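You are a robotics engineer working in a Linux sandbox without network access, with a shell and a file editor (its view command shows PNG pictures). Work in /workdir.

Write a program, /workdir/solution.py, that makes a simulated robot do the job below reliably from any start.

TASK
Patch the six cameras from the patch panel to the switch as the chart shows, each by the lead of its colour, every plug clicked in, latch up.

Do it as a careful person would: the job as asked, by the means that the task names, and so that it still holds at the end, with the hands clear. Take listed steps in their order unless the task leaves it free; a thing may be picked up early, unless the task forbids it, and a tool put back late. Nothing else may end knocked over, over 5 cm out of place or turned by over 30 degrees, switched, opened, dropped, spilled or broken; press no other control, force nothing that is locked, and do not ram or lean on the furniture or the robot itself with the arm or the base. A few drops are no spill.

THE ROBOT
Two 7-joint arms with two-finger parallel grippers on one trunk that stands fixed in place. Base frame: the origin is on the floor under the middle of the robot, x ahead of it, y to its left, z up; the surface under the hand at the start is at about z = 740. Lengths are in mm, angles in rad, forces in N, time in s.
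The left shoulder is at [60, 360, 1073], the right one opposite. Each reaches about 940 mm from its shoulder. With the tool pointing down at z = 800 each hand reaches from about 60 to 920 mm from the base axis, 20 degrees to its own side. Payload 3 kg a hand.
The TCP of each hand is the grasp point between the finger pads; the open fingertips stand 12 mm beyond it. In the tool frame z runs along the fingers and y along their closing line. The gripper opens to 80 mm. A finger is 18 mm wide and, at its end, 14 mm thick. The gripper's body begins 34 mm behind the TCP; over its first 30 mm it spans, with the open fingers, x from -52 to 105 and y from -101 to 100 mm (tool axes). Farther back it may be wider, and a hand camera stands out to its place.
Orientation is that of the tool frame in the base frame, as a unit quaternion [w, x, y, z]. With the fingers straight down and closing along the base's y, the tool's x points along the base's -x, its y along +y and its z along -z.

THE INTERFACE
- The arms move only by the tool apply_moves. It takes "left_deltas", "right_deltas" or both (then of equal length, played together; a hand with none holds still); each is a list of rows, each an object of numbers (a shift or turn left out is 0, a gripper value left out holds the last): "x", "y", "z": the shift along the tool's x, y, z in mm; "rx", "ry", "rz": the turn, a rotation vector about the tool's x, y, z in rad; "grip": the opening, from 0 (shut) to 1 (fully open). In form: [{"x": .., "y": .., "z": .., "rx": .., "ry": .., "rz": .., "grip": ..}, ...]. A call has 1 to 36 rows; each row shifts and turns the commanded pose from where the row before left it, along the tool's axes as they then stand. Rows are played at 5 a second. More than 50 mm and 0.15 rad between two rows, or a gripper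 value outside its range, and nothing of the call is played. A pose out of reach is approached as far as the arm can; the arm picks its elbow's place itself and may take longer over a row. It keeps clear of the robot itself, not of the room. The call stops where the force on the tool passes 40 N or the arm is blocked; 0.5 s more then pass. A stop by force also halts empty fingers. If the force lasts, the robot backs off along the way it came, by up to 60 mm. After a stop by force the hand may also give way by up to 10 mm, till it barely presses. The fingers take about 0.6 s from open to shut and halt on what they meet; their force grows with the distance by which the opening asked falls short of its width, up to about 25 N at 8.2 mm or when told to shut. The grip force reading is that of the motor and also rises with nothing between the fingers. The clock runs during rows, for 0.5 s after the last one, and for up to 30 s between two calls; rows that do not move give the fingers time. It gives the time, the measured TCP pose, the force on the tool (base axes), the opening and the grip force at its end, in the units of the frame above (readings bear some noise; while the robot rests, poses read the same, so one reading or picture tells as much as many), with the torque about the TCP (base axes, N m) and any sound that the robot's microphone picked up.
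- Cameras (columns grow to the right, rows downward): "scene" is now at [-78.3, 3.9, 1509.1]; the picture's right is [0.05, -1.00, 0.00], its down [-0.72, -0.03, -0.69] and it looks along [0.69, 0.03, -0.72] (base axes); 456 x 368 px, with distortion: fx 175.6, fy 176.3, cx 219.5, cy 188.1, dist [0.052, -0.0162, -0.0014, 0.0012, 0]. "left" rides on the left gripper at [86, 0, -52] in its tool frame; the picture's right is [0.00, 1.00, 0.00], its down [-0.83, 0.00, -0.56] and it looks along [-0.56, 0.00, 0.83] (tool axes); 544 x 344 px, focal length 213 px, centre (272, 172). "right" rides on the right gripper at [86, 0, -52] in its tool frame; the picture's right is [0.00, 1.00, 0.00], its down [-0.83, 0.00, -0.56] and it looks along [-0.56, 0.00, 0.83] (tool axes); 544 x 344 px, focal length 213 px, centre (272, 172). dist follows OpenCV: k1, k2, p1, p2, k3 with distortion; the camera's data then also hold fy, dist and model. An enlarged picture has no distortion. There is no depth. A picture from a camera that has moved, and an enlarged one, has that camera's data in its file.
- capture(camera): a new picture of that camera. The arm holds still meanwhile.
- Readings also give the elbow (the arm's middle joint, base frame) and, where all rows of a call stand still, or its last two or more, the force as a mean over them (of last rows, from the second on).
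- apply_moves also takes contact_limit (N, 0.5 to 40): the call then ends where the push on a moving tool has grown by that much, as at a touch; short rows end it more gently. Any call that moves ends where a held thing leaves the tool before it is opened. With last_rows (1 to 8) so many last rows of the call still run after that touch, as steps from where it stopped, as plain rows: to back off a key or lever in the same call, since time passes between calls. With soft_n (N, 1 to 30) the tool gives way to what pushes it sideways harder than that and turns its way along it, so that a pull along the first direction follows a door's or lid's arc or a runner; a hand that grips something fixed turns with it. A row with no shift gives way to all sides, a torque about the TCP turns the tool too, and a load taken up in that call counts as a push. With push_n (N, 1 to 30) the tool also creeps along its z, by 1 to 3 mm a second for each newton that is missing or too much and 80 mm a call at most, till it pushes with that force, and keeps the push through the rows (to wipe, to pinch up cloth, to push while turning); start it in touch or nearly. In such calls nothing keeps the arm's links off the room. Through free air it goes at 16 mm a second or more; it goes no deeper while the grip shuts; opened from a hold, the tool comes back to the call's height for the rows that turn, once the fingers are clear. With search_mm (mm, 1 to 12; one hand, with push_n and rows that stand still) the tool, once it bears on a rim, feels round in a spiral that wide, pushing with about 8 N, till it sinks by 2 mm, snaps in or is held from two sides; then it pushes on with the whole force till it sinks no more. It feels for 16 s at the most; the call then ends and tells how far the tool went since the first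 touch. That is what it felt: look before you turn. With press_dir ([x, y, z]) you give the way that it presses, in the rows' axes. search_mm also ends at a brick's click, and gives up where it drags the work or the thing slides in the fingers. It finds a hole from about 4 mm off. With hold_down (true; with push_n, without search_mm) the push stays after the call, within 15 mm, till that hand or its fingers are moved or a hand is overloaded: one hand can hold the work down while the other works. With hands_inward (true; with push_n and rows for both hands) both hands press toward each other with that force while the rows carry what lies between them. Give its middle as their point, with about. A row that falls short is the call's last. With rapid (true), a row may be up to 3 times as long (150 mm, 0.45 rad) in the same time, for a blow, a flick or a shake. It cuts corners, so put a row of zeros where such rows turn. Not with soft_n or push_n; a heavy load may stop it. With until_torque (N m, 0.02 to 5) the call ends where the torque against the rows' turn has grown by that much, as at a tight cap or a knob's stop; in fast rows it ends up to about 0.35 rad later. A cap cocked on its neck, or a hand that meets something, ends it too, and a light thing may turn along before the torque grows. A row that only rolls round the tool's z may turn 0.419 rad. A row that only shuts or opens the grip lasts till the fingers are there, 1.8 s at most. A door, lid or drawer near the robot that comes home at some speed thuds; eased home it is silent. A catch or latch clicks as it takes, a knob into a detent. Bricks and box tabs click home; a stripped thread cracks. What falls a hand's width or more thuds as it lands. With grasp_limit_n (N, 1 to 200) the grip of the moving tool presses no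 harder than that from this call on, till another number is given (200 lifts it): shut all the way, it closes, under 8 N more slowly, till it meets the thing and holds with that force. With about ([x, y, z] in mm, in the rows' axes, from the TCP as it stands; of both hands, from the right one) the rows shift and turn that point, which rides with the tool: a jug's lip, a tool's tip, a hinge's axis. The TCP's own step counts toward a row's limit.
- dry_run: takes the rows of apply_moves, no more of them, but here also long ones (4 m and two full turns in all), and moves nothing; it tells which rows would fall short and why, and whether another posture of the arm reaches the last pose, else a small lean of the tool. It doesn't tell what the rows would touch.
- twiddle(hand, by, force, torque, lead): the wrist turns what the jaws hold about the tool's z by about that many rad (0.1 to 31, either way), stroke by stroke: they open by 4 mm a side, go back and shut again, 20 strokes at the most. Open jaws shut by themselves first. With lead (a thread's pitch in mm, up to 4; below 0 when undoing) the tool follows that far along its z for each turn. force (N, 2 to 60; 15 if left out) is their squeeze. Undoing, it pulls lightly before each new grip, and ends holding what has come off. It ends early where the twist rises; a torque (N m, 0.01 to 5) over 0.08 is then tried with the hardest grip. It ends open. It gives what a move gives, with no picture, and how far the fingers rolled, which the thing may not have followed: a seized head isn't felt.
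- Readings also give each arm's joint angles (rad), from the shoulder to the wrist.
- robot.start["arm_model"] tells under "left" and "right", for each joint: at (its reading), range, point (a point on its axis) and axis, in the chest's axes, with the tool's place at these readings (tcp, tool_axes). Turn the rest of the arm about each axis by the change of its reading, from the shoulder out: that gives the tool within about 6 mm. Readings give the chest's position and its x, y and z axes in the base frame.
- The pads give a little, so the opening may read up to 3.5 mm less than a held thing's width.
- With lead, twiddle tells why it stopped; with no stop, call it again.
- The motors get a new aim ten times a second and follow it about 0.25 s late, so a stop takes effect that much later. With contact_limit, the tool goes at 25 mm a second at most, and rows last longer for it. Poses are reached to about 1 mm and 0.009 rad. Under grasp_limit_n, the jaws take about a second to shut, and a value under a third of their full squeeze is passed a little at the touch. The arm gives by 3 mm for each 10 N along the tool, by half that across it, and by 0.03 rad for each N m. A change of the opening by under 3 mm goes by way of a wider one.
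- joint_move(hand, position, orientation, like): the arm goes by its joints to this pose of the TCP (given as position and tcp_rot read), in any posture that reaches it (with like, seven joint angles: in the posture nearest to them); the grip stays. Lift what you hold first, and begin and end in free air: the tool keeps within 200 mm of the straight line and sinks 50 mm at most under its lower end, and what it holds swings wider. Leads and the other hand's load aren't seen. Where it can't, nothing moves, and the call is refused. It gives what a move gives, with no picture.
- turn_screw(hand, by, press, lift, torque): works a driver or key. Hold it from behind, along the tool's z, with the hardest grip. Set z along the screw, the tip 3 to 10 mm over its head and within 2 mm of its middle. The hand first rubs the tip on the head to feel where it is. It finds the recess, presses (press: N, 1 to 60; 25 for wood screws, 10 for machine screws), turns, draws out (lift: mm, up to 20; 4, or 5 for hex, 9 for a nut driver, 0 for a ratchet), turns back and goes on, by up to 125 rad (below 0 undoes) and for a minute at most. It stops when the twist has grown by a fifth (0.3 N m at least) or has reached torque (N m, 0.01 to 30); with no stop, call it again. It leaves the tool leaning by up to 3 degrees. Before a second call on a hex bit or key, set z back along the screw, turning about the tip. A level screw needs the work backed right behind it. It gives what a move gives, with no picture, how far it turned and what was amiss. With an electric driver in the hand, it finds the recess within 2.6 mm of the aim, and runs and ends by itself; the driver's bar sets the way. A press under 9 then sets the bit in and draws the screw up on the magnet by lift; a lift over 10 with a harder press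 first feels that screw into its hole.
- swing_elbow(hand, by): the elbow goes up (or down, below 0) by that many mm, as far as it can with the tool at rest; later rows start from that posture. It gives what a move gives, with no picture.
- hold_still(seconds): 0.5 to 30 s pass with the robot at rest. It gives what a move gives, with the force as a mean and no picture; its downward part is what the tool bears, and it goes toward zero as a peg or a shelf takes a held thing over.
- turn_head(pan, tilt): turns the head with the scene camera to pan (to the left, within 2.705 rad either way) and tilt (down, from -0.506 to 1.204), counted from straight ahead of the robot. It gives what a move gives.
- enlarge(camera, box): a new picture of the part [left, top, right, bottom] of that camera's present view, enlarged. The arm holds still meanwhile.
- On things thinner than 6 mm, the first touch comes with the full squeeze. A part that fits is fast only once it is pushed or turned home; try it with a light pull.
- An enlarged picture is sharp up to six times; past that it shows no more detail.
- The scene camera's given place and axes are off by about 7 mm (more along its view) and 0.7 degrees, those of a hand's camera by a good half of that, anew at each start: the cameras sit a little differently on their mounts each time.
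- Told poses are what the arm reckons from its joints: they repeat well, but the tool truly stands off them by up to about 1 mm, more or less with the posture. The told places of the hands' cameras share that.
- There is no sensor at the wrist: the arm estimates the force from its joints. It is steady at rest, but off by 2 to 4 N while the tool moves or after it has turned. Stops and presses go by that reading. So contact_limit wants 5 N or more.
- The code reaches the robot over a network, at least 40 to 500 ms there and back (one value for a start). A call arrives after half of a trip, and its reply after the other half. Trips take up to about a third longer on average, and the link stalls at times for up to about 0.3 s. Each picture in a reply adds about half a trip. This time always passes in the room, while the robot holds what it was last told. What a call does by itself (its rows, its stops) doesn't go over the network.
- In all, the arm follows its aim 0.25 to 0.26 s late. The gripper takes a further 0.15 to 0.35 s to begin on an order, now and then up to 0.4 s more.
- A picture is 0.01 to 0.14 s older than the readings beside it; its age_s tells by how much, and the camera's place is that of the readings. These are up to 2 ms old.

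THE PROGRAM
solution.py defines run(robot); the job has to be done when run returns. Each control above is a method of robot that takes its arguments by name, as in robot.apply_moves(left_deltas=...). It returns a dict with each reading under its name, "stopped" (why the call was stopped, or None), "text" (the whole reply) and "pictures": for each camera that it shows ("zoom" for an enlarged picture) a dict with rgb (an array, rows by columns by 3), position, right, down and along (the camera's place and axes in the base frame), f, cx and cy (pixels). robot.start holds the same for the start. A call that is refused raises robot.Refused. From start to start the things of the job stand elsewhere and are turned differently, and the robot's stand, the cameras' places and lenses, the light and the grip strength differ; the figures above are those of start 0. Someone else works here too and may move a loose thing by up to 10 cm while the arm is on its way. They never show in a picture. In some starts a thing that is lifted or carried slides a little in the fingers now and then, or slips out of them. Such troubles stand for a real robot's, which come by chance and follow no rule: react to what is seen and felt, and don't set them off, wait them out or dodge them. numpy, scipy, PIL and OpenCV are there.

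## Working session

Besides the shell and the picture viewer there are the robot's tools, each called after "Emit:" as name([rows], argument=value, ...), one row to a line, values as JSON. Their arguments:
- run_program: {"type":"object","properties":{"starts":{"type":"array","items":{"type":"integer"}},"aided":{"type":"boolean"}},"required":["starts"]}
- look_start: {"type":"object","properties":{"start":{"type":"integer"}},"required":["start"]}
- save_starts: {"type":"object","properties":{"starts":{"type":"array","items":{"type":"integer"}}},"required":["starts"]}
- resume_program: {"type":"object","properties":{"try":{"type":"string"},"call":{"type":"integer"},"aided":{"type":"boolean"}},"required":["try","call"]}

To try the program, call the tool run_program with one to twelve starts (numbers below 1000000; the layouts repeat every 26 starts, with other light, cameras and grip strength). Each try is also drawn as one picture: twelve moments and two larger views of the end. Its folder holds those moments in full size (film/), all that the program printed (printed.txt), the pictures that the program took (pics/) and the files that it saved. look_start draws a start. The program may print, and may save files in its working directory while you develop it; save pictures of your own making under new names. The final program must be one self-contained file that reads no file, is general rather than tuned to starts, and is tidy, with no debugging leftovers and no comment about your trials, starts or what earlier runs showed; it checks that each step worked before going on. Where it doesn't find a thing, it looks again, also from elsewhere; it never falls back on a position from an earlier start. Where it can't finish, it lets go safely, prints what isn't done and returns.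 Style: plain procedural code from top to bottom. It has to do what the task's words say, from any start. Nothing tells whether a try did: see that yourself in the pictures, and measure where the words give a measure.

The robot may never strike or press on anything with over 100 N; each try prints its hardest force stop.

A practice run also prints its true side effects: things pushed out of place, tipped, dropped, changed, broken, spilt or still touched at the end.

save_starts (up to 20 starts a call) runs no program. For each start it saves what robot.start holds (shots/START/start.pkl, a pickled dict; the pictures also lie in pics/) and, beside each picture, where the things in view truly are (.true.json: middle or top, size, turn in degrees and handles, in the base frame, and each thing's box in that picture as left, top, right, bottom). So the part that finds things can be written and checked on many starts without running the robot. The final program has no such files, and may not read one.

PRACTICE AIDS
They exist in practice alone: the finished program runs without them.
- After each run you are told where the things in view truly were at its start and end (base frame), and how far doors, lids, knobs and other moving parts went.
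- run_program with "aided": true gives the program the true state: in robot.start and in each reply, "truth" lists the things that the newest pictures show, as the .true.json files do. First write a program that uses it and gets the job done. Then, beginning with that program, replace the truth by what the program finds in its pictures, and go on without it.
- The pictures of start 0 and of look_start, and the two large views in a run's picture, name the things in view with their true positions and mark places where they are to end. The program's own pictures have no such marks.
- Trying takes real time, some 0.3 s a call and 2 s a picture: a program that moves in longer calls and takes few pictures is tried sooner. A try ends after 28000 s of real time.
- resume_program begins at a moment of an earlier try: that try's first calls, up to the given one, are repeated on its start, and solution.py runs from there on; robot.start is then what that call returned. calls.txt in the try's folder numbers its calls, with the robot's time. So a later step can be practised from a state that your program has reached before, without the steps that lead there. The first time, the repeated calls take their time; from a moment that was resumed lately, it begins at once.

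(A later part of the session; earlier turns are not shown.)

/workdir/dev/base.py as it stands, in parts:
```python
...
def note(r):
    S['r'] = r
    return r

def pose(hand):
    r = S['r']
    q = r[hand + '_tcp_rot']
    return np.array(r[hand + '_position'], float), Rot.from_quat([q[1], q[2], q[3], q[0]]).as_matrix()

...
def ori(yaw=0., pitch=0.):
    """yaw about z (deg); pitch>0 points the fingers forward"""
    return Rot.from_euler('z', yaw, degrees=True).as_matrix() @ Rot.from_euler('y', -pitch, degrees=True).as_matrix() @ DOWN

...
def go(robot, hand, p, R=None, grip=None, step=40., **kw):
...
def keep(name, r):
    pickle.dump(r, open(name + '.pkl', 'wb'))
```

Emit:
run_program(starts=[0], aided=true)

```text
start 0: the program ran to its end; ended at 26 s after 17 calls; force stops 0; side effects: none; picture: runs/004_start0/film.png
truly, at the start (base frame, mm): orange patch lead middle [589.0, -218.0, 751.0]; first orange patch plug middle [568.0, -76.0, 753.0], turned 0.0 degrees; second orange patch plug middle [611.0, -76.0, 753.0], turned 0.0 degrees; purple patch lead middle [520.0, 169.0, 751.0]; first purple patch plug middle [499.0, 27.0, 753.0], turned 180.0 degrees; second purple patch plug middle [541.0, 27.0, 753.0], turned 180.0 degrees; red patch lead middle [659.0, -218.0, 751.0]; first red patch plug middle [638.0, -76.0, 753.0], turned 0.0 degrees; second red patch plug middle [681.0, -76.0, 753.0], turned 0.0 degrees; white patch lead middle [590.0, 169.0, 751.0]; first white patch plug middle [569.0, 27.0, 753.0], turned 180.0 degrees; second white patch plug middle [611.0, 27.0, 753.0], turned 180.0 degrees; pink patch lead middle [660.0, 169.0, 751.0]; first pink patch plug middle [639.0, 27.0, 753.0], turned 180.0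 degrees; second pink patch plug middle [681.0, 27.0, 753.0], turned 180.0 degrees; teal patch lead middle [519.0, -218.0, 751.0]
truly, at the end (base frame, mm): orange patch lead middle [589.0, -218.0, 751.0]; first orange patch plug middle [568.0, -76.0, 753.0], turned 0.0 degrees; second orange patch plug middle [611.0, -76.0, 753.0], turned 0.0 degrees; purple patch lead middle [520.0, 169.0, 751.0]; first purple patch plug middle [499.0, 27.0, 753.0], turned 180.0 degrees; second purple patch plug middle [541.0, 27.0, 753.0], turned 180.0 degrees; red patch lead middle [659.0, -218.0, 751.0]; first red patch plug middle [638.0, -76.0, 753.0], turned 0.0 degrees; second red patch plug middle [681.0, -76.0, 753.0], turned 0.0 degrees; white patch lead middle [590.0, 169.0, 751.0]; first white patch plug middle [569.0, 27.0, 753.0], turned 180.0 degrees; second white patch plug middle [611.0, 27.0, 753.0], turned 180.0 degrees; pink patch lead middle [660.0, 169.0, 751.0]; first pink patch plug middle [639.0, 27.0, 753.0], turned 180.0 degrees; second pink patch plug middle [681.0, 27.0, 753.0], turned 180.0 degrees; teal patch lead middle [519.0, -218.0, 751.0]
605.0, -324.0, 750.0], [610.0, -98.0, 753.0]], 'top_z': 753.0}, {'name': 'first orange patch plug', 'centre': [568.0, -76.0, 753.0], 'size': [13.0, 10.0, 45.0], 'yaw': 0.0, 'tilt': 90, 'foot_top_z': [748.0, 758.0]}, {'name': 'second orange patch plug', 'centre': [611.0, -76.0, 753.0], 'size': [13.0, 10.0, 45.0], 'yaw': 0.0, 'tilt': 90, 'foot_top_z': [748.0, 758.0]}, {'name': 'purple patch lead', 'centre': [520.0, 169.0, 751.0], 'corners': [[503.0, 275.0, 750.0], [499.0, 49.0, 753.0], [541.0, 49.0, 753.0], [537.0, 276.0, 750.0]], 'top_z': 753.0}, {'name': 'first purple patch plug', 'centre': [499.0, 27.0, 753.0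], 'size': [13.0, 10.0, 45.0], 'yaw': 180.0, 'tilt': 90, 'foot_top_z': [748.0, 758.0]}, {'name': 'second purple patch plug', 'centre': [541.0, 27.0, 753.0], 'size': [13.0, 10.0, 45.0], 'yaw': 180.0, 'tilt': 90, 'foot_top_z': [748.0, 758.0]}, {'name': 'red patch lead', 'centre': [659.0, -218.0, 751.0], 'corners': [[638.0, -98.0, 753.0], [642.0, -324.0, 750.0], [675.0, -324.0, 750.0], [680.0, -98.0, 753.0]], 'top_z': 753.0}, {'name': 'first red patch plug', 'centre': [638.0, -76.0, 753.0], 'size': [13.0, 10.0, 45.0], 'yaw': 0.0, 'tilt': 90, 'foot_top_z': [748.0, 758.0]}, {'name': 'second red patch plug', 'centre': [681.0, -76.0, 753.0], 'size': [13.0, 10.0, 45.0], 'yaw': 0.0, 'tilt': 90, 'foot_top_z': [748.0, 758.0]}, {'name': 'white patch lead', 'centre': [590.0, 169.0, 751.0], 'corners': [[574.0, 274.0, 750.0], [569.0, 49.0, 753.0], [611.0, 48.0, 753.0], [607.0, 275.0, 750.0]], 'top_z': 753.0}, {'name': 'first white patch plug', 'centre': [569.0, 27.0, 753.0], 'size': [13.0, 10.0, 45.0], 'yaw': 180.0, 'tilt': 90, 'foot_top_z': [748.0, 758.0]}, {'name': 'second white patch plug', 'centre': [611.0, 27.0, 753.0], 'size': [13.0, 10.0, 45.0], 'yaw': 180.0, 'tilt': 90, 'foot_top_z': [748.0, 758.0]}, {'name': 'pink patch lead', 'centre': [660.0, 169.0, 751.0], 'corners': [[644.0, 275.0, 750.0], [639.0, 48.0, 753.0], [681.0, 48.0, 753.0], [677.0, 275.0, 750.0]], 'top_z': 753.0}, {'name': 'first pink patch plug', 'centre': [639.0, 27.0, 753.0], 'size': [13.0, 10.0, 45.0], 'yaw': 180.0, 'tilt': 90, 'foot_top_z': [748.0, 758.0]}, {'name': 'second pink patch plug', 'centre': [681.0, 27.0, 753.0], 'size': [13.0, 10.0, 45.0], 'yaw': 180.0, 'tilt': 90, 'foot_top_z': [748.0, 758.0]}, {'name': 'teal patch lead', 'centre': [519.0, -218.0, 751.0], 'corners': [[498.0, -97.0, 753.0], [502.0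, -324.0, 750.0], [535.0, -324.0, 750.0], [540.0, -97.0, 753.0]], 'top_z': 753.0}]
```

```bash
cd /workdir/runs/004_start0; ls -R . | head -80; cut -c1-400 printed.txt | tail -n +2 | head -90; cat calls.txt | cut -c1-200
```

```text
.:
a.pkl
a1.pkl
a2.pkl
b0.pkl
b0z.pkl
b1.pkl
b1z.pkl
c.pkl
calls.txt
cz.pkl
d.pkl
dz.pkl
film
film.png
pics
printed.txt
solution.py

./film:
00_0s.png
01_0s.png
02_5s.png
03_5s.png
04_10s.png
05_10s.png
06_19s.png
07_19s.png
08_24s.png
09_24s.png
10_26s.png
11_26s.png

./pics:
000_left.json
000_left.png
000_right.json
000_right.png
000_scene.json
000_scene.png
004_right.json
004_right.png
005_zoom.json
005_zoom.png
006_zoom.json
006_zoom.png
008_right.json
008_right.png
010_zoom.json
010_zoom.png
012_right.json
012_right.png
013_zoom.json
013_zoom.png
016_right.json
016_right.png
017_zoom.json
017_zoom.png
020_right.json
020_right.png
021_zoom.json
021_zoom.png
t: 2.5
left_position: [450.9, 349.1, 1080.1]
left_tcp_rot: [0.0, 0.0, 1.0, 0.0]
left_wrist_force: [-0.5, -0.2, -0.4]
left_torque: [-0.1, 0.01, -0.12]
left_width: 79.9
left_gripper_force: 0.0
left_joint angles: [0.068, -0.49, -0.037, 2.539, -0.021, 1.093, 0.045]
left_elbow: [-16.0, 368.0, 1390.9]
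right_position: [576.6, -213.5, 1103.8]
right_tcp_rot: [-0.001, 0.001, 1.0, 0.0]
right_wrist_force: [1.2, -0.2, 1.4]
right_torque: [0.06, 0.21, -0.12]
right_width: 79.9
right_gripper_force: 0.1
right_joint angles: [0.194, -0.054, 0.082, 2.047, 0.005, 1.152, 0.274]
right_elbow: [122.1, -341.0, 1393.0]
left joints allow a turn about the tool's z of: [4.538, -2.967]
chest position: [-0.0, 0.0, 1073.0]
chest axes: [[1.0, 0.0, 0.0], [0.0, 1.0, 0.0], [0.0, 0.0, 1.0]]
head pan, tilt: [0.047, 0.812]
dict_keys(['stopped', 'text', 't', 'left_position', 'left_tcp_rot', 'left_wrist_force', 'left_torque', 'left_width', 'left_gripper_force', 'left_joint angles', 'left_elbow', 'right_position', 'right_tcp_rot', 'right_wrist_force', 'right_torque', 'right_width', 'right_gripper_force', 'right_joint angles', 'right_elbow', "left joints allow a turn about the tool's z of", 'chest position', 'chest axes
taken
2.00 times; it has an f, cx and cy of its own
{'position': array([640.4, -25.2, 970.5]), 'right': array([-8.e-04,  1.e+00, -7.e-04]), 'down': array([0.515 , 0.001 , 0.8572]), 'along': array([ 8.572e-01,  3.000e-04, -5.150e-01]), 'f': 425.5, 'cx': 272.0, 'cy': 172.0, 'age_s': 0.05, 'rgb': (344, 544, 3)}
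{'position': array([640.4, -25.3, 970.4]), 'right': array([-8.e-04,  1.e+00, -7.e-04]), 'down': array([0.5151, 0.001 , 0.8572]), 'along': array([ 8.572e-01,  3.000e-04, -5.151e-01]), 'f': 212.8, 'cx': 272.0, 'cy': 172.0, 'age_s': 0.024, 'rgb': (344, 544, 3)}
t: 18.7
left_position: [450.9, 349.4, 1080.0]
left_tcp_rot: [0.0, 0.0, 1.0, 0.0]
left_wrist_force: [0.4, -0.7, -0.9]
left_torque: [0.0, -0.05, 0.0]
left_width: 79.9
left_gripper_force: 0.1
left_joint angles: [0.068, -0.49, -0.038, 2.539, -0.021, 1.091, 0.044]
left_elbow: [-16.0, 368.0, 1390.9]
right_position: [610.9, -76.3, 790.2]
right_tcp_rot: [-0.003, -0.705, 0.709, 0.0]
right_wrist_force: [0.4, -1.1, 0.0]
right_torque: [0.3, 0.06, -0.09]
right_width: 79.9
right_gripper_force: 0.1
right_joint angles: [-0.086, 0.761, 0.578, 1.892, -0.641, 0.688, -0.684]
right_elbow: [331.0, -338.1, 1254.0]
right joints allow a turn about the tool's z of: [3.665, -3.142]
chest position: [0.1, -0.2, 1073.0]
chest axes: [[1.0, 0.0, 0.0], [0.0, 1.0, 0.0002], [0.0, -0.0002, 1.0]]
head pan, tilt: [0.047, 0.812]
{'position': array([ 612.7, -162. ,  842.6]), 'right': array([-1.    ,  0.0077,  0.0024]), 'down': array([0.0077, 0.8287, 0.5596]), 'along': array([ 0.0023,  0.5596, -0.8287]), 'f': 609.9, 'cx': 272.0, 'cy': 63.1, 'age_s': 0.024, 'rgb': (344, 544, 3)}
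[{'name': 'orange patch lead', 'centre': [589.0, -218.0, 751.0], 'corners': [[568.0, -97.0, 753.0], [573.0, -324.0, 750.0], [605.0, -324.0, 750.0], [610.0, -98.0, 753.0]], 'top_z': 753.0}, {'name': 'first orange patch plug', 'centre': [568.0, -76.0, 753.0], 'size': [13.0, 10.0, 45.0], 'yaw': 0.0, 'tilt': 90, 'foot_top_z': [748.0, 758.0]}, {'name': 'second orange patch plug', 'centre': [611.0, -76.
1 2.5 s apply_moves
2 5.2 s apply_moves
3 5.8 s capture
4 6.8 s enlarge
5 7.6 s enlarge
6 9.7 s apply_moves
7 10.4 s capture
8 11.1 s enlarge
9 13.5 s apply_moves
10 14.2 s capture
11 14.9 s enlarge
12 18.7 s apply_moves
13 19.2 s capture
14 20.0 s enlarge
15 23.8 s apply_moves
16 24.4 s capture
17 25.1 s enlarge
```

View /workdir/runs/004_start0/film.png

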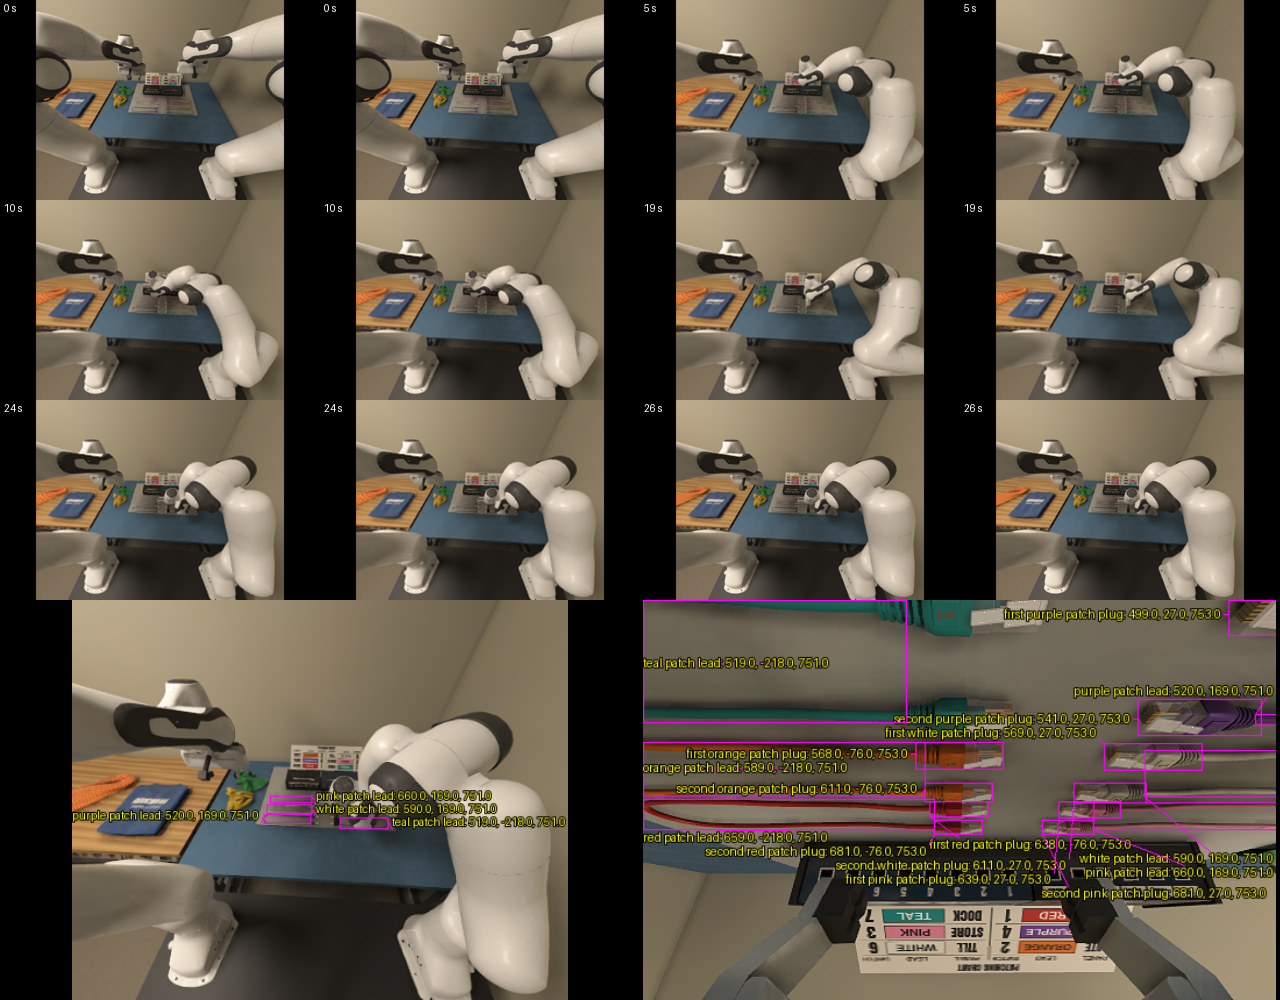

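```bash
cd /workdir; cat > dev/mont.py <<'EOF'
import sys, cv2, numpy as np
# usage: mont.py out cols scale files...
out, cols, sc = sys.argv[1], int(sys.argv[2]), float(sys.argv[3])
ims=[]
for f in sys.argv[4:]:
    im=cv2.imread(f)
    if 'scene' not in f and 'film' not in f and 'dbg' not in f: im=im[::-1,::-1]
    im=cv2.resize(np.ascontiguousarray(im),None,fx=sc,fy=sc,interpolation=cv2.INTER_CUBIC if sc>=1 else cv2.INTER_AREA)
    cv2.putText(im,f.split('/')[-1][:-4],(3,12),0,0.45,(0,255,255),1)
    ims.append(im)
h=max(i.shape[0] for i in ims); w=max(i.shape[1] for i in ims)
ims=[cv2.copyMakeBorder(i,0,h-i.shape[0],0,w-i.shape[1],0) for i in ims]
while len(ims)%cols: ims.append(np.zeros_like(ims[0]))
cv2.imwrite(out,np.vstack([np.hstack(ims[i:i+cols]) for i in range(0,len(ims),cols)]))
EOF
cd runs/004_start0/pics; python3 /workdir/dev/mont.py /workdir/pics/m3.png 2 1.5 004_right.png 010_zoom.png 013_zoom.png 016_right.png 017_zoom.png 021_zoom.png
```

```text
(no output)
```

View /workdir/pics/m3.png

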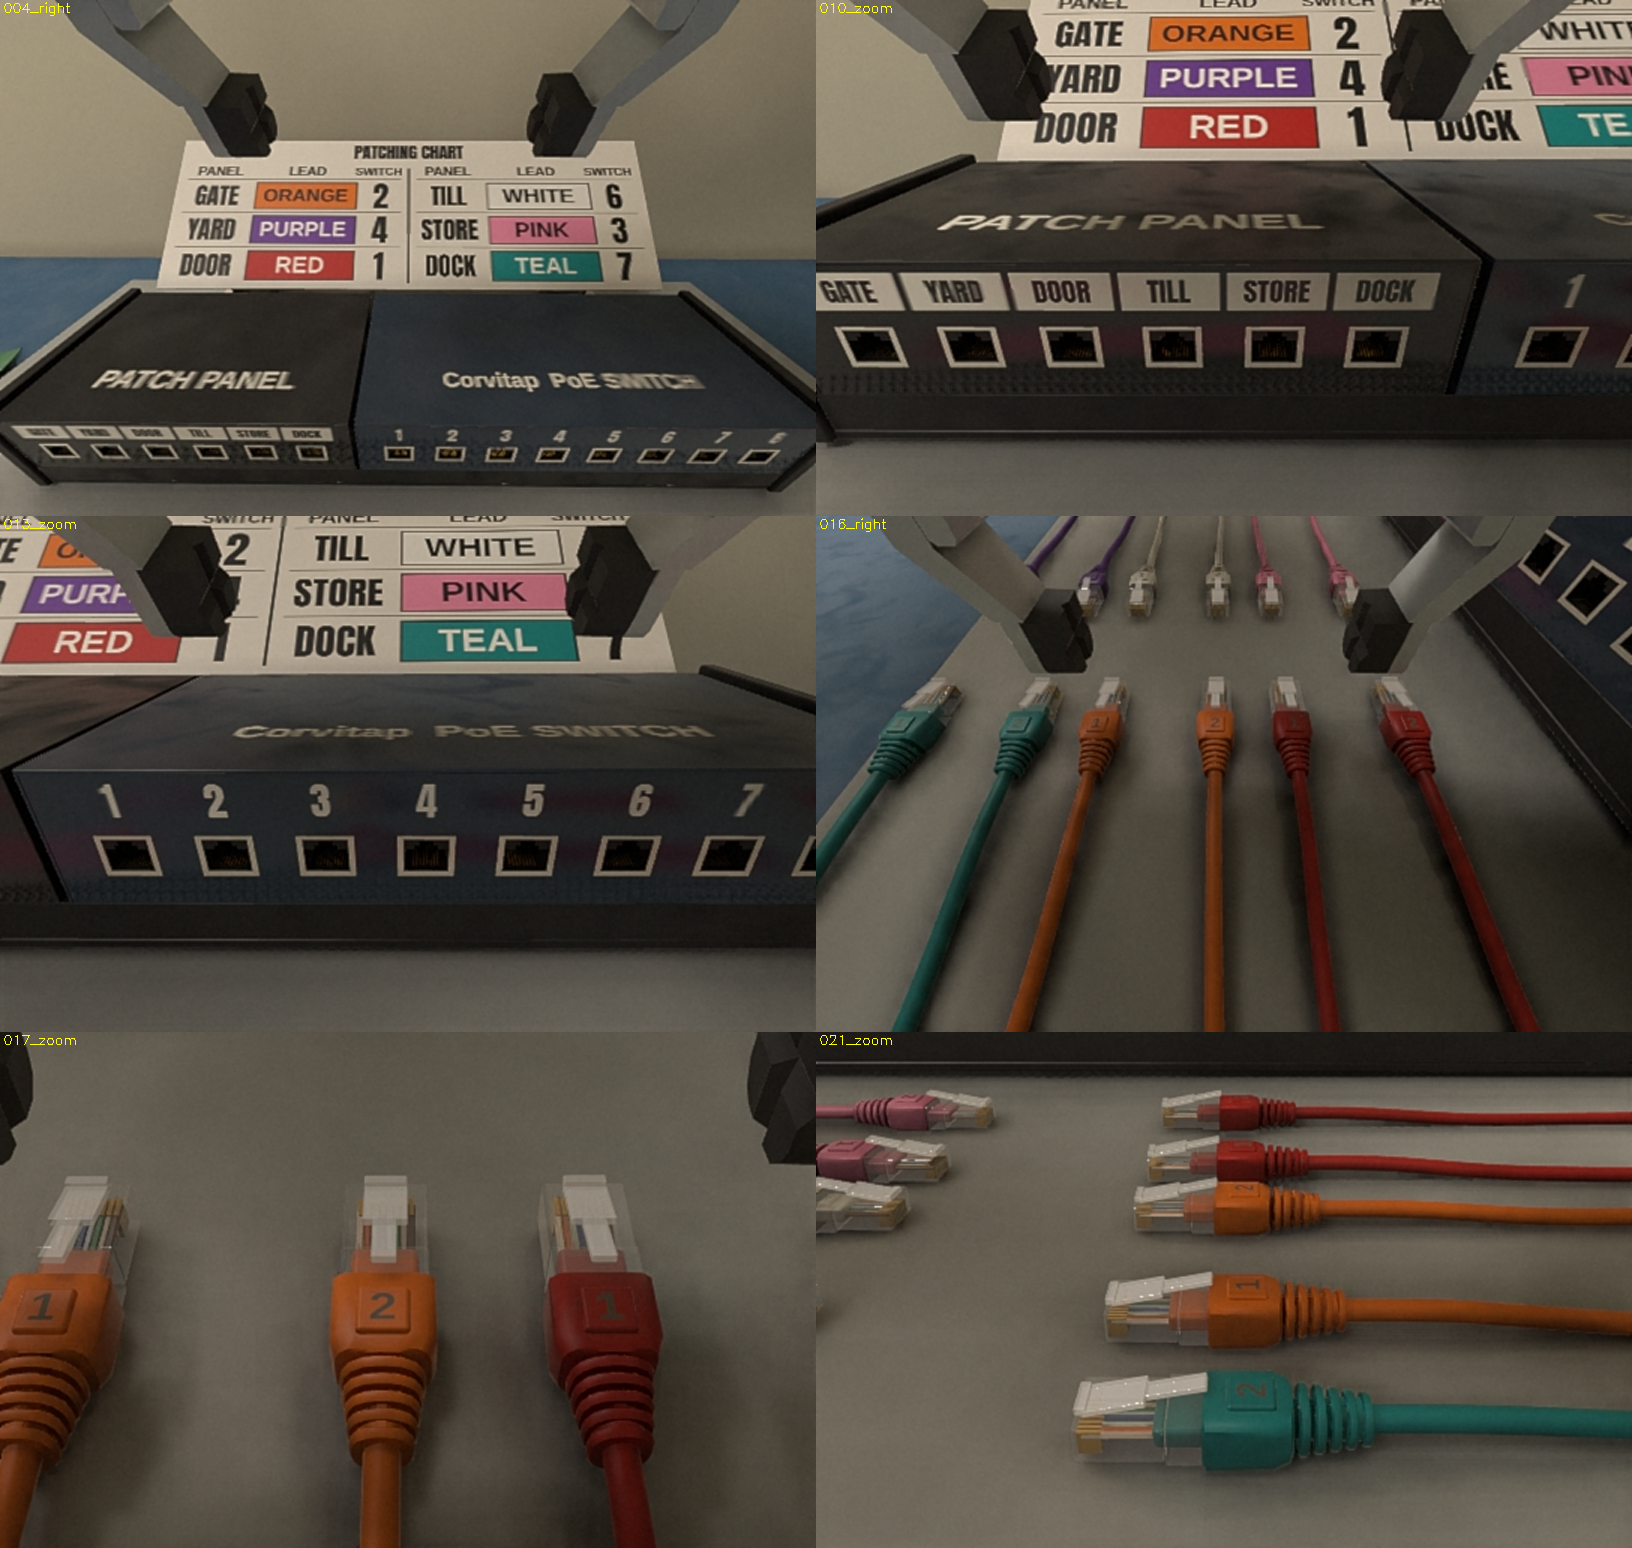

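```bash
cd /workdir; cat > dev/t1.py <<'EOF'
import pickle, numpy as np, cv2
D='/workdir/runs/004_start0/'
def load(n):
    r=pickle.load(open(D+n+'.pkl','rb')); return list(r['pictures'].values())[0]
def ray(p,u,v):
    d=p['along']+p['right']*(u+.5-p['cx'])/p['f']+p['down']*(v+.5-p['cy'])/p['f']
    return d/np.linalg.norm(d)
def frames(p):
    g=cv2.cvtColor(p['rgb'],cv2.COLOR_RGB2GRAY)
    g=cv2.resize(g,None,fx=4,fy=4,interpolation=cv2.INTER_CUBIC)
    m=(g>65).astype(np.uint8)
    cs,h=cv2.findContours(m,cv2.RETR_CCOMP,cv2.CHAIN_APPROX_NONE)
    out=[]
    for c,hh in zip(cs,h[0]):
        if hh[3]<0 and hh[2]>=0 and 800<cv2.contourArea(c)<30000:
            M=cv2.moments(c); u,v=M['m10']/M['m00'],M['m01']/M['m00']
            if g[int(v),int(u)]<50:
                out.append(((u+.5)/4-.5,(v+.5)/4-.5,cv2.boundingRect(c)[2]/4,cv2.boundingRect(c)[3]/4))
    return sorted(out)
for n in ['a','b0z','b1z','d']:
    p=load(n); print(n,p['position'])
    for f in frames(p):
        d=ray(p,f[0],f[1])
        s=''
        for x in (760,770,780):
            t=(x-p['position'][0])/d[0]; s+=str((p['position']+t*d).round(1))
        print(np.round(f,1),s, round(f[2]*t*(d@p['along'])/p['f'],1))
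EOF
python3 dev/t1.py
```

```text
a [640.4 -25.2 970.4]
[37.6 39.  29.8 11.5] [ 760.  -269.9  737.3][ 770.  -290.3  717.8][ 780.  -310.8  698.3] 36.3
[72.  39.4 28.2 10.8] [ 760.  -233.5  737.9][ 770.  -250.9  718.5][ 780.  -268.4  699.1] 34.4
[106.4  39.6  26.2  10.8] [ 760.  -197.5  738.2][ 770.  -211.9  718.8][ 780.  -226.3  699.4] 32.0
[140.7  40.   25.2  10.5] [ 760.  -161.5  738.9][ 770.  -172.9  719.5][ 780.  -184.3  700.2] 30.7
[175.   40.3  24.   10.8] [ 760.  -125.7  739.4][ 770.  -134.1  720. ][ 780.  -142.5  700.7] 29.2
[243.3  40.8  21.5  10.5] [760.  -54.6 740.1][770.  -57.  720.9][780.  -59.5 701.6] 26.1
[277.3  41.1  21.   10.8] [760.  -19.2 740.6][770.  -18.7 721.4][780.  -18.2 702.2] 25.4
[335.4  41.5  22.2  10.5] [760.   40.9 741.2][770.   46.5 722.1][780.   52.  702.9] 26.9
[369.3  41.9  23.5  10.5] [760.   75.9 742. ][770.   84.3 722.9][780.   92.8 703.8] 28.4
[403.   42.1  24.8  10.8] [760.  110.7 742.3][770.  122.1 723.2][780.  133.5 704.1] 29.9
[436.7  42.4  26.2  11. ] [760.  145.4 742.8][770.  159.6 723.7][780.  173.9 704.7] 31.6
[470.1  42.6  28.   11. ] [760.  179.8 743.1][770.  196.9 724.1][780.  214.  705.1] 33.7
[503.7  42.9  29.2  11.2] [760.  214.1 743.6][770.  234.1 724.6][780.  254.2 705.7] 35.2
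b0z [641.8  69.4 861.3]
[ 53.3 112.1  49.2  27.2] [760.  -43.6 768.8][770.  -53.2 761. ][780.  -62.7 753.2] 29.9
[170.3 112.2  44.   27.5] [760.   17.2 769.1][770.   12.8 761.3][780.    8.4 753.5] 26.7
[238.  112.2  40.5  27.8] [760.   52.4 769.2][770.   51.  761.4][780.   49.5 753.6] 24.6
[305.4 112.2  40.8  27.8] [760.   87.4 769.3][770.   89.  761.5][780.   90.5 753.8] 24.8
[307.8 149.1  69.   26. ] [760.   87.4 791.5][770.   88.9 785.6][780.   90.4 779.7] 39.2
[372.7 112.2  44.   27.8] [760.  122.4 769.4][770.  126.9 761.6][780.  131.4 753.9] 26.7
[439.6 112.2  46.8  27.8] [760.  157.2 769.5][770.  164.6 761.7][780.  172.1 754. ] 28.4
[506.2 112.2  50.5  27.8] [760.  191.9 769.6][770.  202.2 761.9][780.  212.6 754.1] 30.7
b1z [639.4 -99.7 860.6]
[ 58.3 116.9  48.8  27. ] [ 760.  -211.3  769.3][ 770.  -220.6  761.7][ 780.  -229.9  754.1] 29.9
[125.6 116.9  45.5  27. ] [ 760.  -176.   769.4][ 770.  -182.3  761.8][ 780.  -188.6  754.3] 27.9
[192.7 116.9  42.2  27.2] [ 760.  -140.7  769.5][ 770.  -144.1  761.9][ 780.  -147.5  754.4] 25.9
[259.4 116.8  39.5  27.2] [ 760.  -105.6  769.6][ 770.  -106.1  762. ][ 780.  -106.6  754.5] 24.2
[325.8 116.8  41.   27.2] [760.  -70.7 769.7][770.  -68.3 762.2][780.  -65.9 754.6] 25.1
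[391.9 116.9  44.2  27.2] [760.  -35.9 769.8][770.  -30.6 762.3][780.  -25.3 754.8] 27.1
[457.9 117.   46.8  27.2] [760.   -1.3 770.1][770.    6.9 762.6][780.  15. 755.] 28.7
d [461.4 -75.8 832. ]
[202.4 235.2  15.   12. ] [ 760.  -168.7  783.9][ 770.  -171.8  782.2][ 780.  -174.9  780.6] 21.8
[224.7 235.2  15.   12. ] [ 760.  -138.3  783.8][ 770.  -140.3  782.2][ 780.  -142.4  780.6] 21.8
[247.1 235.2  14.   12. ] [ 760.  -107.8  783.9][ 770.  -108.9  782.3][ 780.  -110.   780.6] 20.3
[269.4 235.2  13.8  12. ] [760.  -77.4 783.9][770.  -77.5 782.3][780.  -77.5 780.6] 20.0
[291.7 235.2  14.   12. ] [760.  -47.1 783.9][770.  -46.1 782.3][780.  -45.2 780.6] 20.3
[313.9 235.2  14.2  12. ] [760.  -16.8 783.9][770.  -14.9 782.3][780.  -12.9 780.6] 20.7
[351.9 235.2  15.2  12. ] [760.   35.  783.8][770.   38.7 782.2][780.   42.4 780.6] 22.2
[417.9 235.   16.2  12. ] [760.  125.3 783.6][770.  132.1 782. ][780.  138.8 780.4] 23.7
[439.9 235.   17.   12. ] [760.  155.4 783.6][770.  163.1 782. ][780.  170.9 780.4] 24.8
[461.7 235.   17.5  12. ] [760.  185.4 783.6][770.  194.1 782. ][780.  202.8 780.4] 25.5
```

```bash
cd /workdir; cat dev/base.py > solution.py; cat >> solution.py <<'EOF'

def tr(r, name):
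    for t in r.get('truth') or []:
        if name in t['name']: print('   ', t)

def look(robot, hand, target, half):
    p, R = pose(hand)
    c = p + R @ [86, 0, -52]
    d = R.T @ (np.array(target) - c)
    z = d @ [-.56, 0, .828]
    u = 272 + 212.8 * d[1] / z; v = 172 + 212.8 * (d @ [-.828, 0, -.56]) / z
    return robot.enlarge(camera=hand, box=[int(max(0, u - half)), int(max(0, v - half * .63)), int(min(544, u + half)), int(min(344, v + half * .63))])

def run(robot):
    note(robot.start)
    t0 = time.time()
    go(robot, 'right', [600, -80, 950], ori(0, 0), grip=0.2)
    go(robot, 'left', [600, 150, 1000], ori(-90, 55))
    robot.capture(camera='left')
    keep('f0', look(robot, 'left', [600, -80, 960], 45))
    keep('f0b', look(robot, 'left', [570, -80, 1000], 200))
    go(robot, 'right', [600, -80, 950], ori(90, 0))
    keep('f1', look(robot, 'left', [600, -80, 960], 45))
    keep('f1b', look(robot, 'left', [600, -80, 1000], 200))
    go(robot, 'left', [520, 250, 1050], ori(-90, 10))
    print(time.time() - t0)
    go(robot, 'right', [568, -86, 800], ori(90, 0), grip=0.3)
    robot.capture(camera='right')
    r = go(robot, 'right', [568, -86, 765], ori(90, 0))
    r = go(robot, 'right', [568, -86, 750], ori(90, 0), step=1, contact_limit=5)
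    print(r['text'])
    p, R = pose('right')
    r = go(robot, 'right', p + [0, 0, 2], ori(90, 0))
    print(r['right_position'], r['right_wrist_force'])
    robot.enlarge(camera='right', box=[192, 200, 352, 300])
    r = note(robot.apply_moves(right_deltas=[dict(grip=0)]))
    print(r['text'])
    robot.enlarge(camera='right', box=[192, 200, 352, 300])
    r = go(robot, 'right', [568, -86, 840], ori(90, 0))
    r = robot.capture(camera='left'); tr(r, 'orange')
    robot.capture(camera='right')
    go(robot, 'left', [450, 400, 1100], ori(-90, 10))
    r = go(robot, 'right', [680, 166, 800], ori(0, 0), step=20)
    print(r['text'])
    r = robot.capture(camera='left'); tr(r, 'orange')
    robot.capture(camera='right')
    robot.enlarge(camera='right', box=[192, 200, 352, 340])
    robot.enlarge(camera='scene', box=[160, 130, 310, 230])
    print(time.time() - t0)
EOF
```

```text
(no output)
```

Emit:
run_program(starts=[0], aided=true)

```text
start 0: the program ran to its end; ended at 39 s after 26 calls; force stops 0; side effects: none; picture: runs/005_start0/film.png
truly, at the start (base frame, mm): orange patch lead middle [589.0, -218.0, 751.0]; first orange patch plug middle [568.0, -76.0, 753.0], turned 0.0 degrees; second orange patch plug middle [611.0, -76.0, 753.0], turned 0.0 degrees; purple patch lead middle [520.0, 169.0, 751.0]; first purple patch plug middle [499.0, 27.0, 753.0], turned 180.0 degrees; second purple patch plug middle [541.0, 27.0, 753.0], turned 180.0 degrees; red patch lead middle [659.0, -218.0, 751.0]; first red patch plug middle [638.0, -76.0, 753.0], turned 0.0 degrees; second red patch plug middle [681.0, -76.0, 753.0], turned 0.0 degrees; white patch lead middle [590.0, 169.0, 751.0]; first white patch plug middle [569.0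, 27.0, 753.0], turned 180.0 degrees; second white patch plug middle [611.0, 27.0, 753.0], turned 180.0 degrees; pink patch lead middle [660.0, 169.0, 751.0]; first pink patch plug middle [639.0, 27.0, 753.0], turned 180.0 degrees; second pink patch plug middle [681.0, 27.0, 753.0], turned 180.0 degrees; teal patch lead middle [519.0, -218.0, 751.0]
truly, at the end (base frame, mm): orange patch lead middle [589.0, -218.0, 751.0]; first orange patch plug middle [569.0, -76.0, 753.0], turned 0.0 degrees; second orange patch plug middle [611.0, -76.0, 753.0], turned 0.0 degrees; purple patch lead middle [520.0, 169.0, 751.0]; first purple patch plug middle [499.0, 27.0, 753.0], turned 180.0 degrees; second purple patch plug middle [541.0, 27.0, 753.0], turned 180.0 degrees; red patch lead middle [659.0, -218.0, 751.0]; first red patch plug middle [638.0, -76.0, 753.0], turned 0.0 degrees; second red patch plug middle [681.0, -76.0, 753.0], turned 0.0 degrees; white patch lead middle [590.0, 169.0, 751.0]; first white patch plug middle [569.0, 27.0, 753.0], turned 180.0 degrees; second white patch plug middle [611.0, 27.0, 753.0], turned 180.0 degrees; pink patch lead middle [660.0, 169.0, 751.0]; first pink patch plug middle [639.0, 27.0, 753.0], turned 180.0 degrees; second pink patch plug middle [681.0, 27.0, 753.0], turned 180.0 degrees; teal patch lead middle [519.0, -218.0, 751.0]
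truly, parts that move: second pink patch plug latch turns from 0 (shut) to 8 (open) degrees: -0 at the start, -0 to -0 on the way, -0 at the end
1399.2]
right_position: [568.5, -86.7, 770.7]
right_tcp_rot: [0.004, -0.705, 0.709, -0.001]
right_wrist_force: [0.1, 0.5, 0.2]
right_mean force: [0.06, 0.59, 0.15]
right_torque: [-0.11, 0.02, 0.05]
right_width: 0.0
right_gripper_force: 19.9
right_joint angles: [0.213, 0.623, 0.257, 2.082, -0.337, 0.466, -0.841]
right_elbow: [299.0, -287.1, 1283.0]
right joints allow a turn about the tool's z of: [3.84, -3.316]
chest position: [0.1, 0.0, 1073.0]
chest axes: [[1.0, 0.0, 0.0], [0.0, 1.0, 0.0], [0.0, 0.0, 1.0]]
head pan, tilt: [0.047, 0.812]
    {'name': 'orange patch lead', 'centre': [589.0, -218.0, 751.0], 'corners': [[568.0, -97.0, 753.0], [573.0, -324.0, 750.0], [605.0, -324.0, 750.0], [610.0, -98.0, 753.0]], 'top_z': 753.0}
    {'name': 'first orange patch plug', 'centre': [569.0, -76.0, 753.0], 'size': [13.0, 10.0, 45.0], 'yaw': 0.0, 'tilt': 90, 'foot_top_z': [748.0, 758.0]}
    {'name': 'second orange patch plug', 'centre': [611.0, -76.0, 753.0], 'size': [13.0, 10.0, 45.0], 'yaw': 0.0, 'tilt': 90, 'foot_top_z': [748.0, 758.0]}
t: 35.3
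left_position: [449.5, 400.3, 1100.0]
left_tcp_rot: [0.062, 0.703, 0.706, -0.061]
left_wrist_force: [0.8, -0.7, 0.3]
left_torque: [-0.22, -0.27, 0.28]
left_width: 79.9
left_gripper_force: 0.0
left_joint angles: [0.01, -0.496, -0.168, 2.487, 0.101, 1.168, -1.744]
left_elbow: [-19.1, 375.1, 1390.0]
right_position: [674.8, 156.9, 800.3]
right_tcp_rot: [-0.001, -0.03, 1.0, -0.001]
right_wrist_force: [-0.4, 0.9, 0.5]
right_torque: [-0.21, 0.0, -0.05]
right_width: 0.0
right_gripper_force: 19.4
right_joint angles: [0.688, 1.372, 0.037, 0.531, -0.037, 1.241, 0.648]
right_elbow: [310.0, -151.1, 1055.0]
right hand out of reach, approached as far as the arm can: row 14 (row 14: the arm is stretched; short by 11.0 mm and 0.052 rad)
right joints allow a turn about the tool's z of: [1.396, -4.363]
chest position: [0.1, 0.0, 1073.0]
chest axes: [[1.0, 0.0, 0.0], [0.0, 1.0, 0.0], [0.0, 0.0, 1.0]]
head pan, tilt: [0.047, 0.812]
    {'name': 'orange patch lead', 'centre': [589.0, -218.0, 751.0], 'corners': [[568.0, -97.0, 753.0], [573.0, -324.0, 750.0], [605.0, -324.0, 750.0], [610.0, -98.0, 753.0]], 'top_z': 753.0}
    {'name': 'first orange patch plug', 'centre': [569.0, -76.0, 753.0], 'size': [13.0, 10.0, 45.0], 'yaw': 0.0, 'tilt': 90, 'foot_top_z': [748.0, 758.0]}
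    {'name': 'second orange patch plug', 'centre': [611.0, -76.0, 753.0], 'size': [13.0, 10.0, 45.0], 'yaw': 0.0, 'tilt': 90, 'foot_top_z': [748.0, 758.0]}
43.540547609329224
```

```bash
cd /workdir/runs; d=$(ls -d 0*_start0 | tail -1); cd $d; grep -v -E "left_|chest|head|elbow" printed.txt | cut -c1-300; ls pics/*.png; python3 /workdir/dev/mont.py /workdir/pics/m3.png 3 1.1 $(ls pics/*.png | grep -v 000_)
```

```text
16.61809754371643
stopped stopped in row 4 (right hand): the force on the tool changed by as much as was asked; the commanded pose now lies on the row's line, as far along as the tool got
t: 21.3
right_position: [568.9, -86.5, 768.6]
right_tcp_rot: [0.002, 0.709, -0.705, -0.004]
right_wrist_force: [1.3, 1.4, 0.5]
right_torque: [-0.17, 0.12, 0.08]
right_width: 23.7
right_gripper_force: 0.1
right_joint angles: [0.202, 0.634, 0.267, 2.07, -0.328, 0.485, -0.86]
right joints allow a turn about the tool's z of: [3.84, -3.316]
stopped in row 4 (right hand): the force on the tool changed by as much as was asked; the commanded pose now lies on the row's line, as far along as the tool got
[568.5, -86.7, 770.7] [-0.6, 0.6, -0.5]
t: 25.2
right_position: [568.5, -86.7, 770.7]
right_tcp_rot: [0.004, -0.705, 0.709, -0.001]
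right_wrist_force: [0.1, 0.5, 0.2]
right_mean force: [0.06, 0.59, 0.15]
right_torque: [-0.11, 0.02, 0.05]
right_width: 0.0
right_gripper_force: 19.9
right_joint angles: [0.213, 0.623, 0.257, 2.082, -0.337, 0.466, -0.841]
right joints allow a turn about the tool's z of: [3.84, -3.316]
    {'name': 'orange patch lead', 'centre': [589.0, -218.0, 751.0], 'corners': [[568.0, -97.0, 753.0], [573.0, -324.0, 750.0], [605.0, -324.0, 750.0], [610.0, -98.0, 753.0]], 'top_z': 753.0}
    {'name': 'first orange patch plug', 'centre': [569.0, -76.0, 753.0], 'size': [13.0, 10.0, 45.0], 'yaw': 0.0, 'tilt': 90, 'foot_top_z': [748.0, 758.0]}
    {'name': 'second orange patch plug', 'centre': [611.0, -76.0, 753.0], 'size': [13.0, 10.0, 45.0], 'yaw': 0.0, 'tilt': 90, 'foot_top_z': [748.0, 758.0]}
t: 35.3
right_position: [674.8, 156.9, 800.3]
right_tcp_rot: [-0.001, -0.03, 1.0, -0.001]
right_wrist_force: [-0.4, 0.9, 0.5]
right_torque: [-0.21, 0.0, -0.05]
right_width: 0.0
right_gripper_force: 19.4
right_joint angles: [0.688, 1.372, 0.037, 0.531, -0.037, 1.241, 0.648]
right hand out of reach, approached as far as the arm can: row 14 (row 14: the arm is stretched; short by 11.0 mm and 0.052 rad)
right joints allow a turn about the tool's z of: [1.396, -4.363]
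    {'name': 'orange patch lead', 'centre': [589.0, -218.0, 751.0], 'corners': [[568.0, -97.0, 753.0], [573.0, -324.0, 750.0], [605.0, -324.0, 750.0], [610.0, -98.0, 753.0]], 'top_z': 753.0}
    {'name': 'first orange patch plug', 'centre': [569.0, -76.0, 753.0], 'size': [13.0, 10.0, 45.0], 'yaw': 0.0, 'tilt': 90, 'foot_top_z': [748.0, 758.0]}
    {'name': 'second orange patch plug', 'centre': [611.0, -76.0, 753.0], 'size': [13.0, 10.0, 45.0], 'yaw': 0.0, 'tilt': 90, 'foot_top_z': [748.0, 758.0]}
43.540547609329224
pics/000_left.png
pics/000_right.png
pics/000_scene.png
pics/004_left.png
pics/005_zoom.png
pics/006_zoom.png
pics/009_zoom.png
pics/010_zoom.png
pics/014_right.png
pics/019_zoom.png
pics/021_zoom.png
pics/023_left.png
pics/025_right.png
pics/029_left.png
pics/030_right.png
pics/031_zoom.png
pics/032_zoom.png
```

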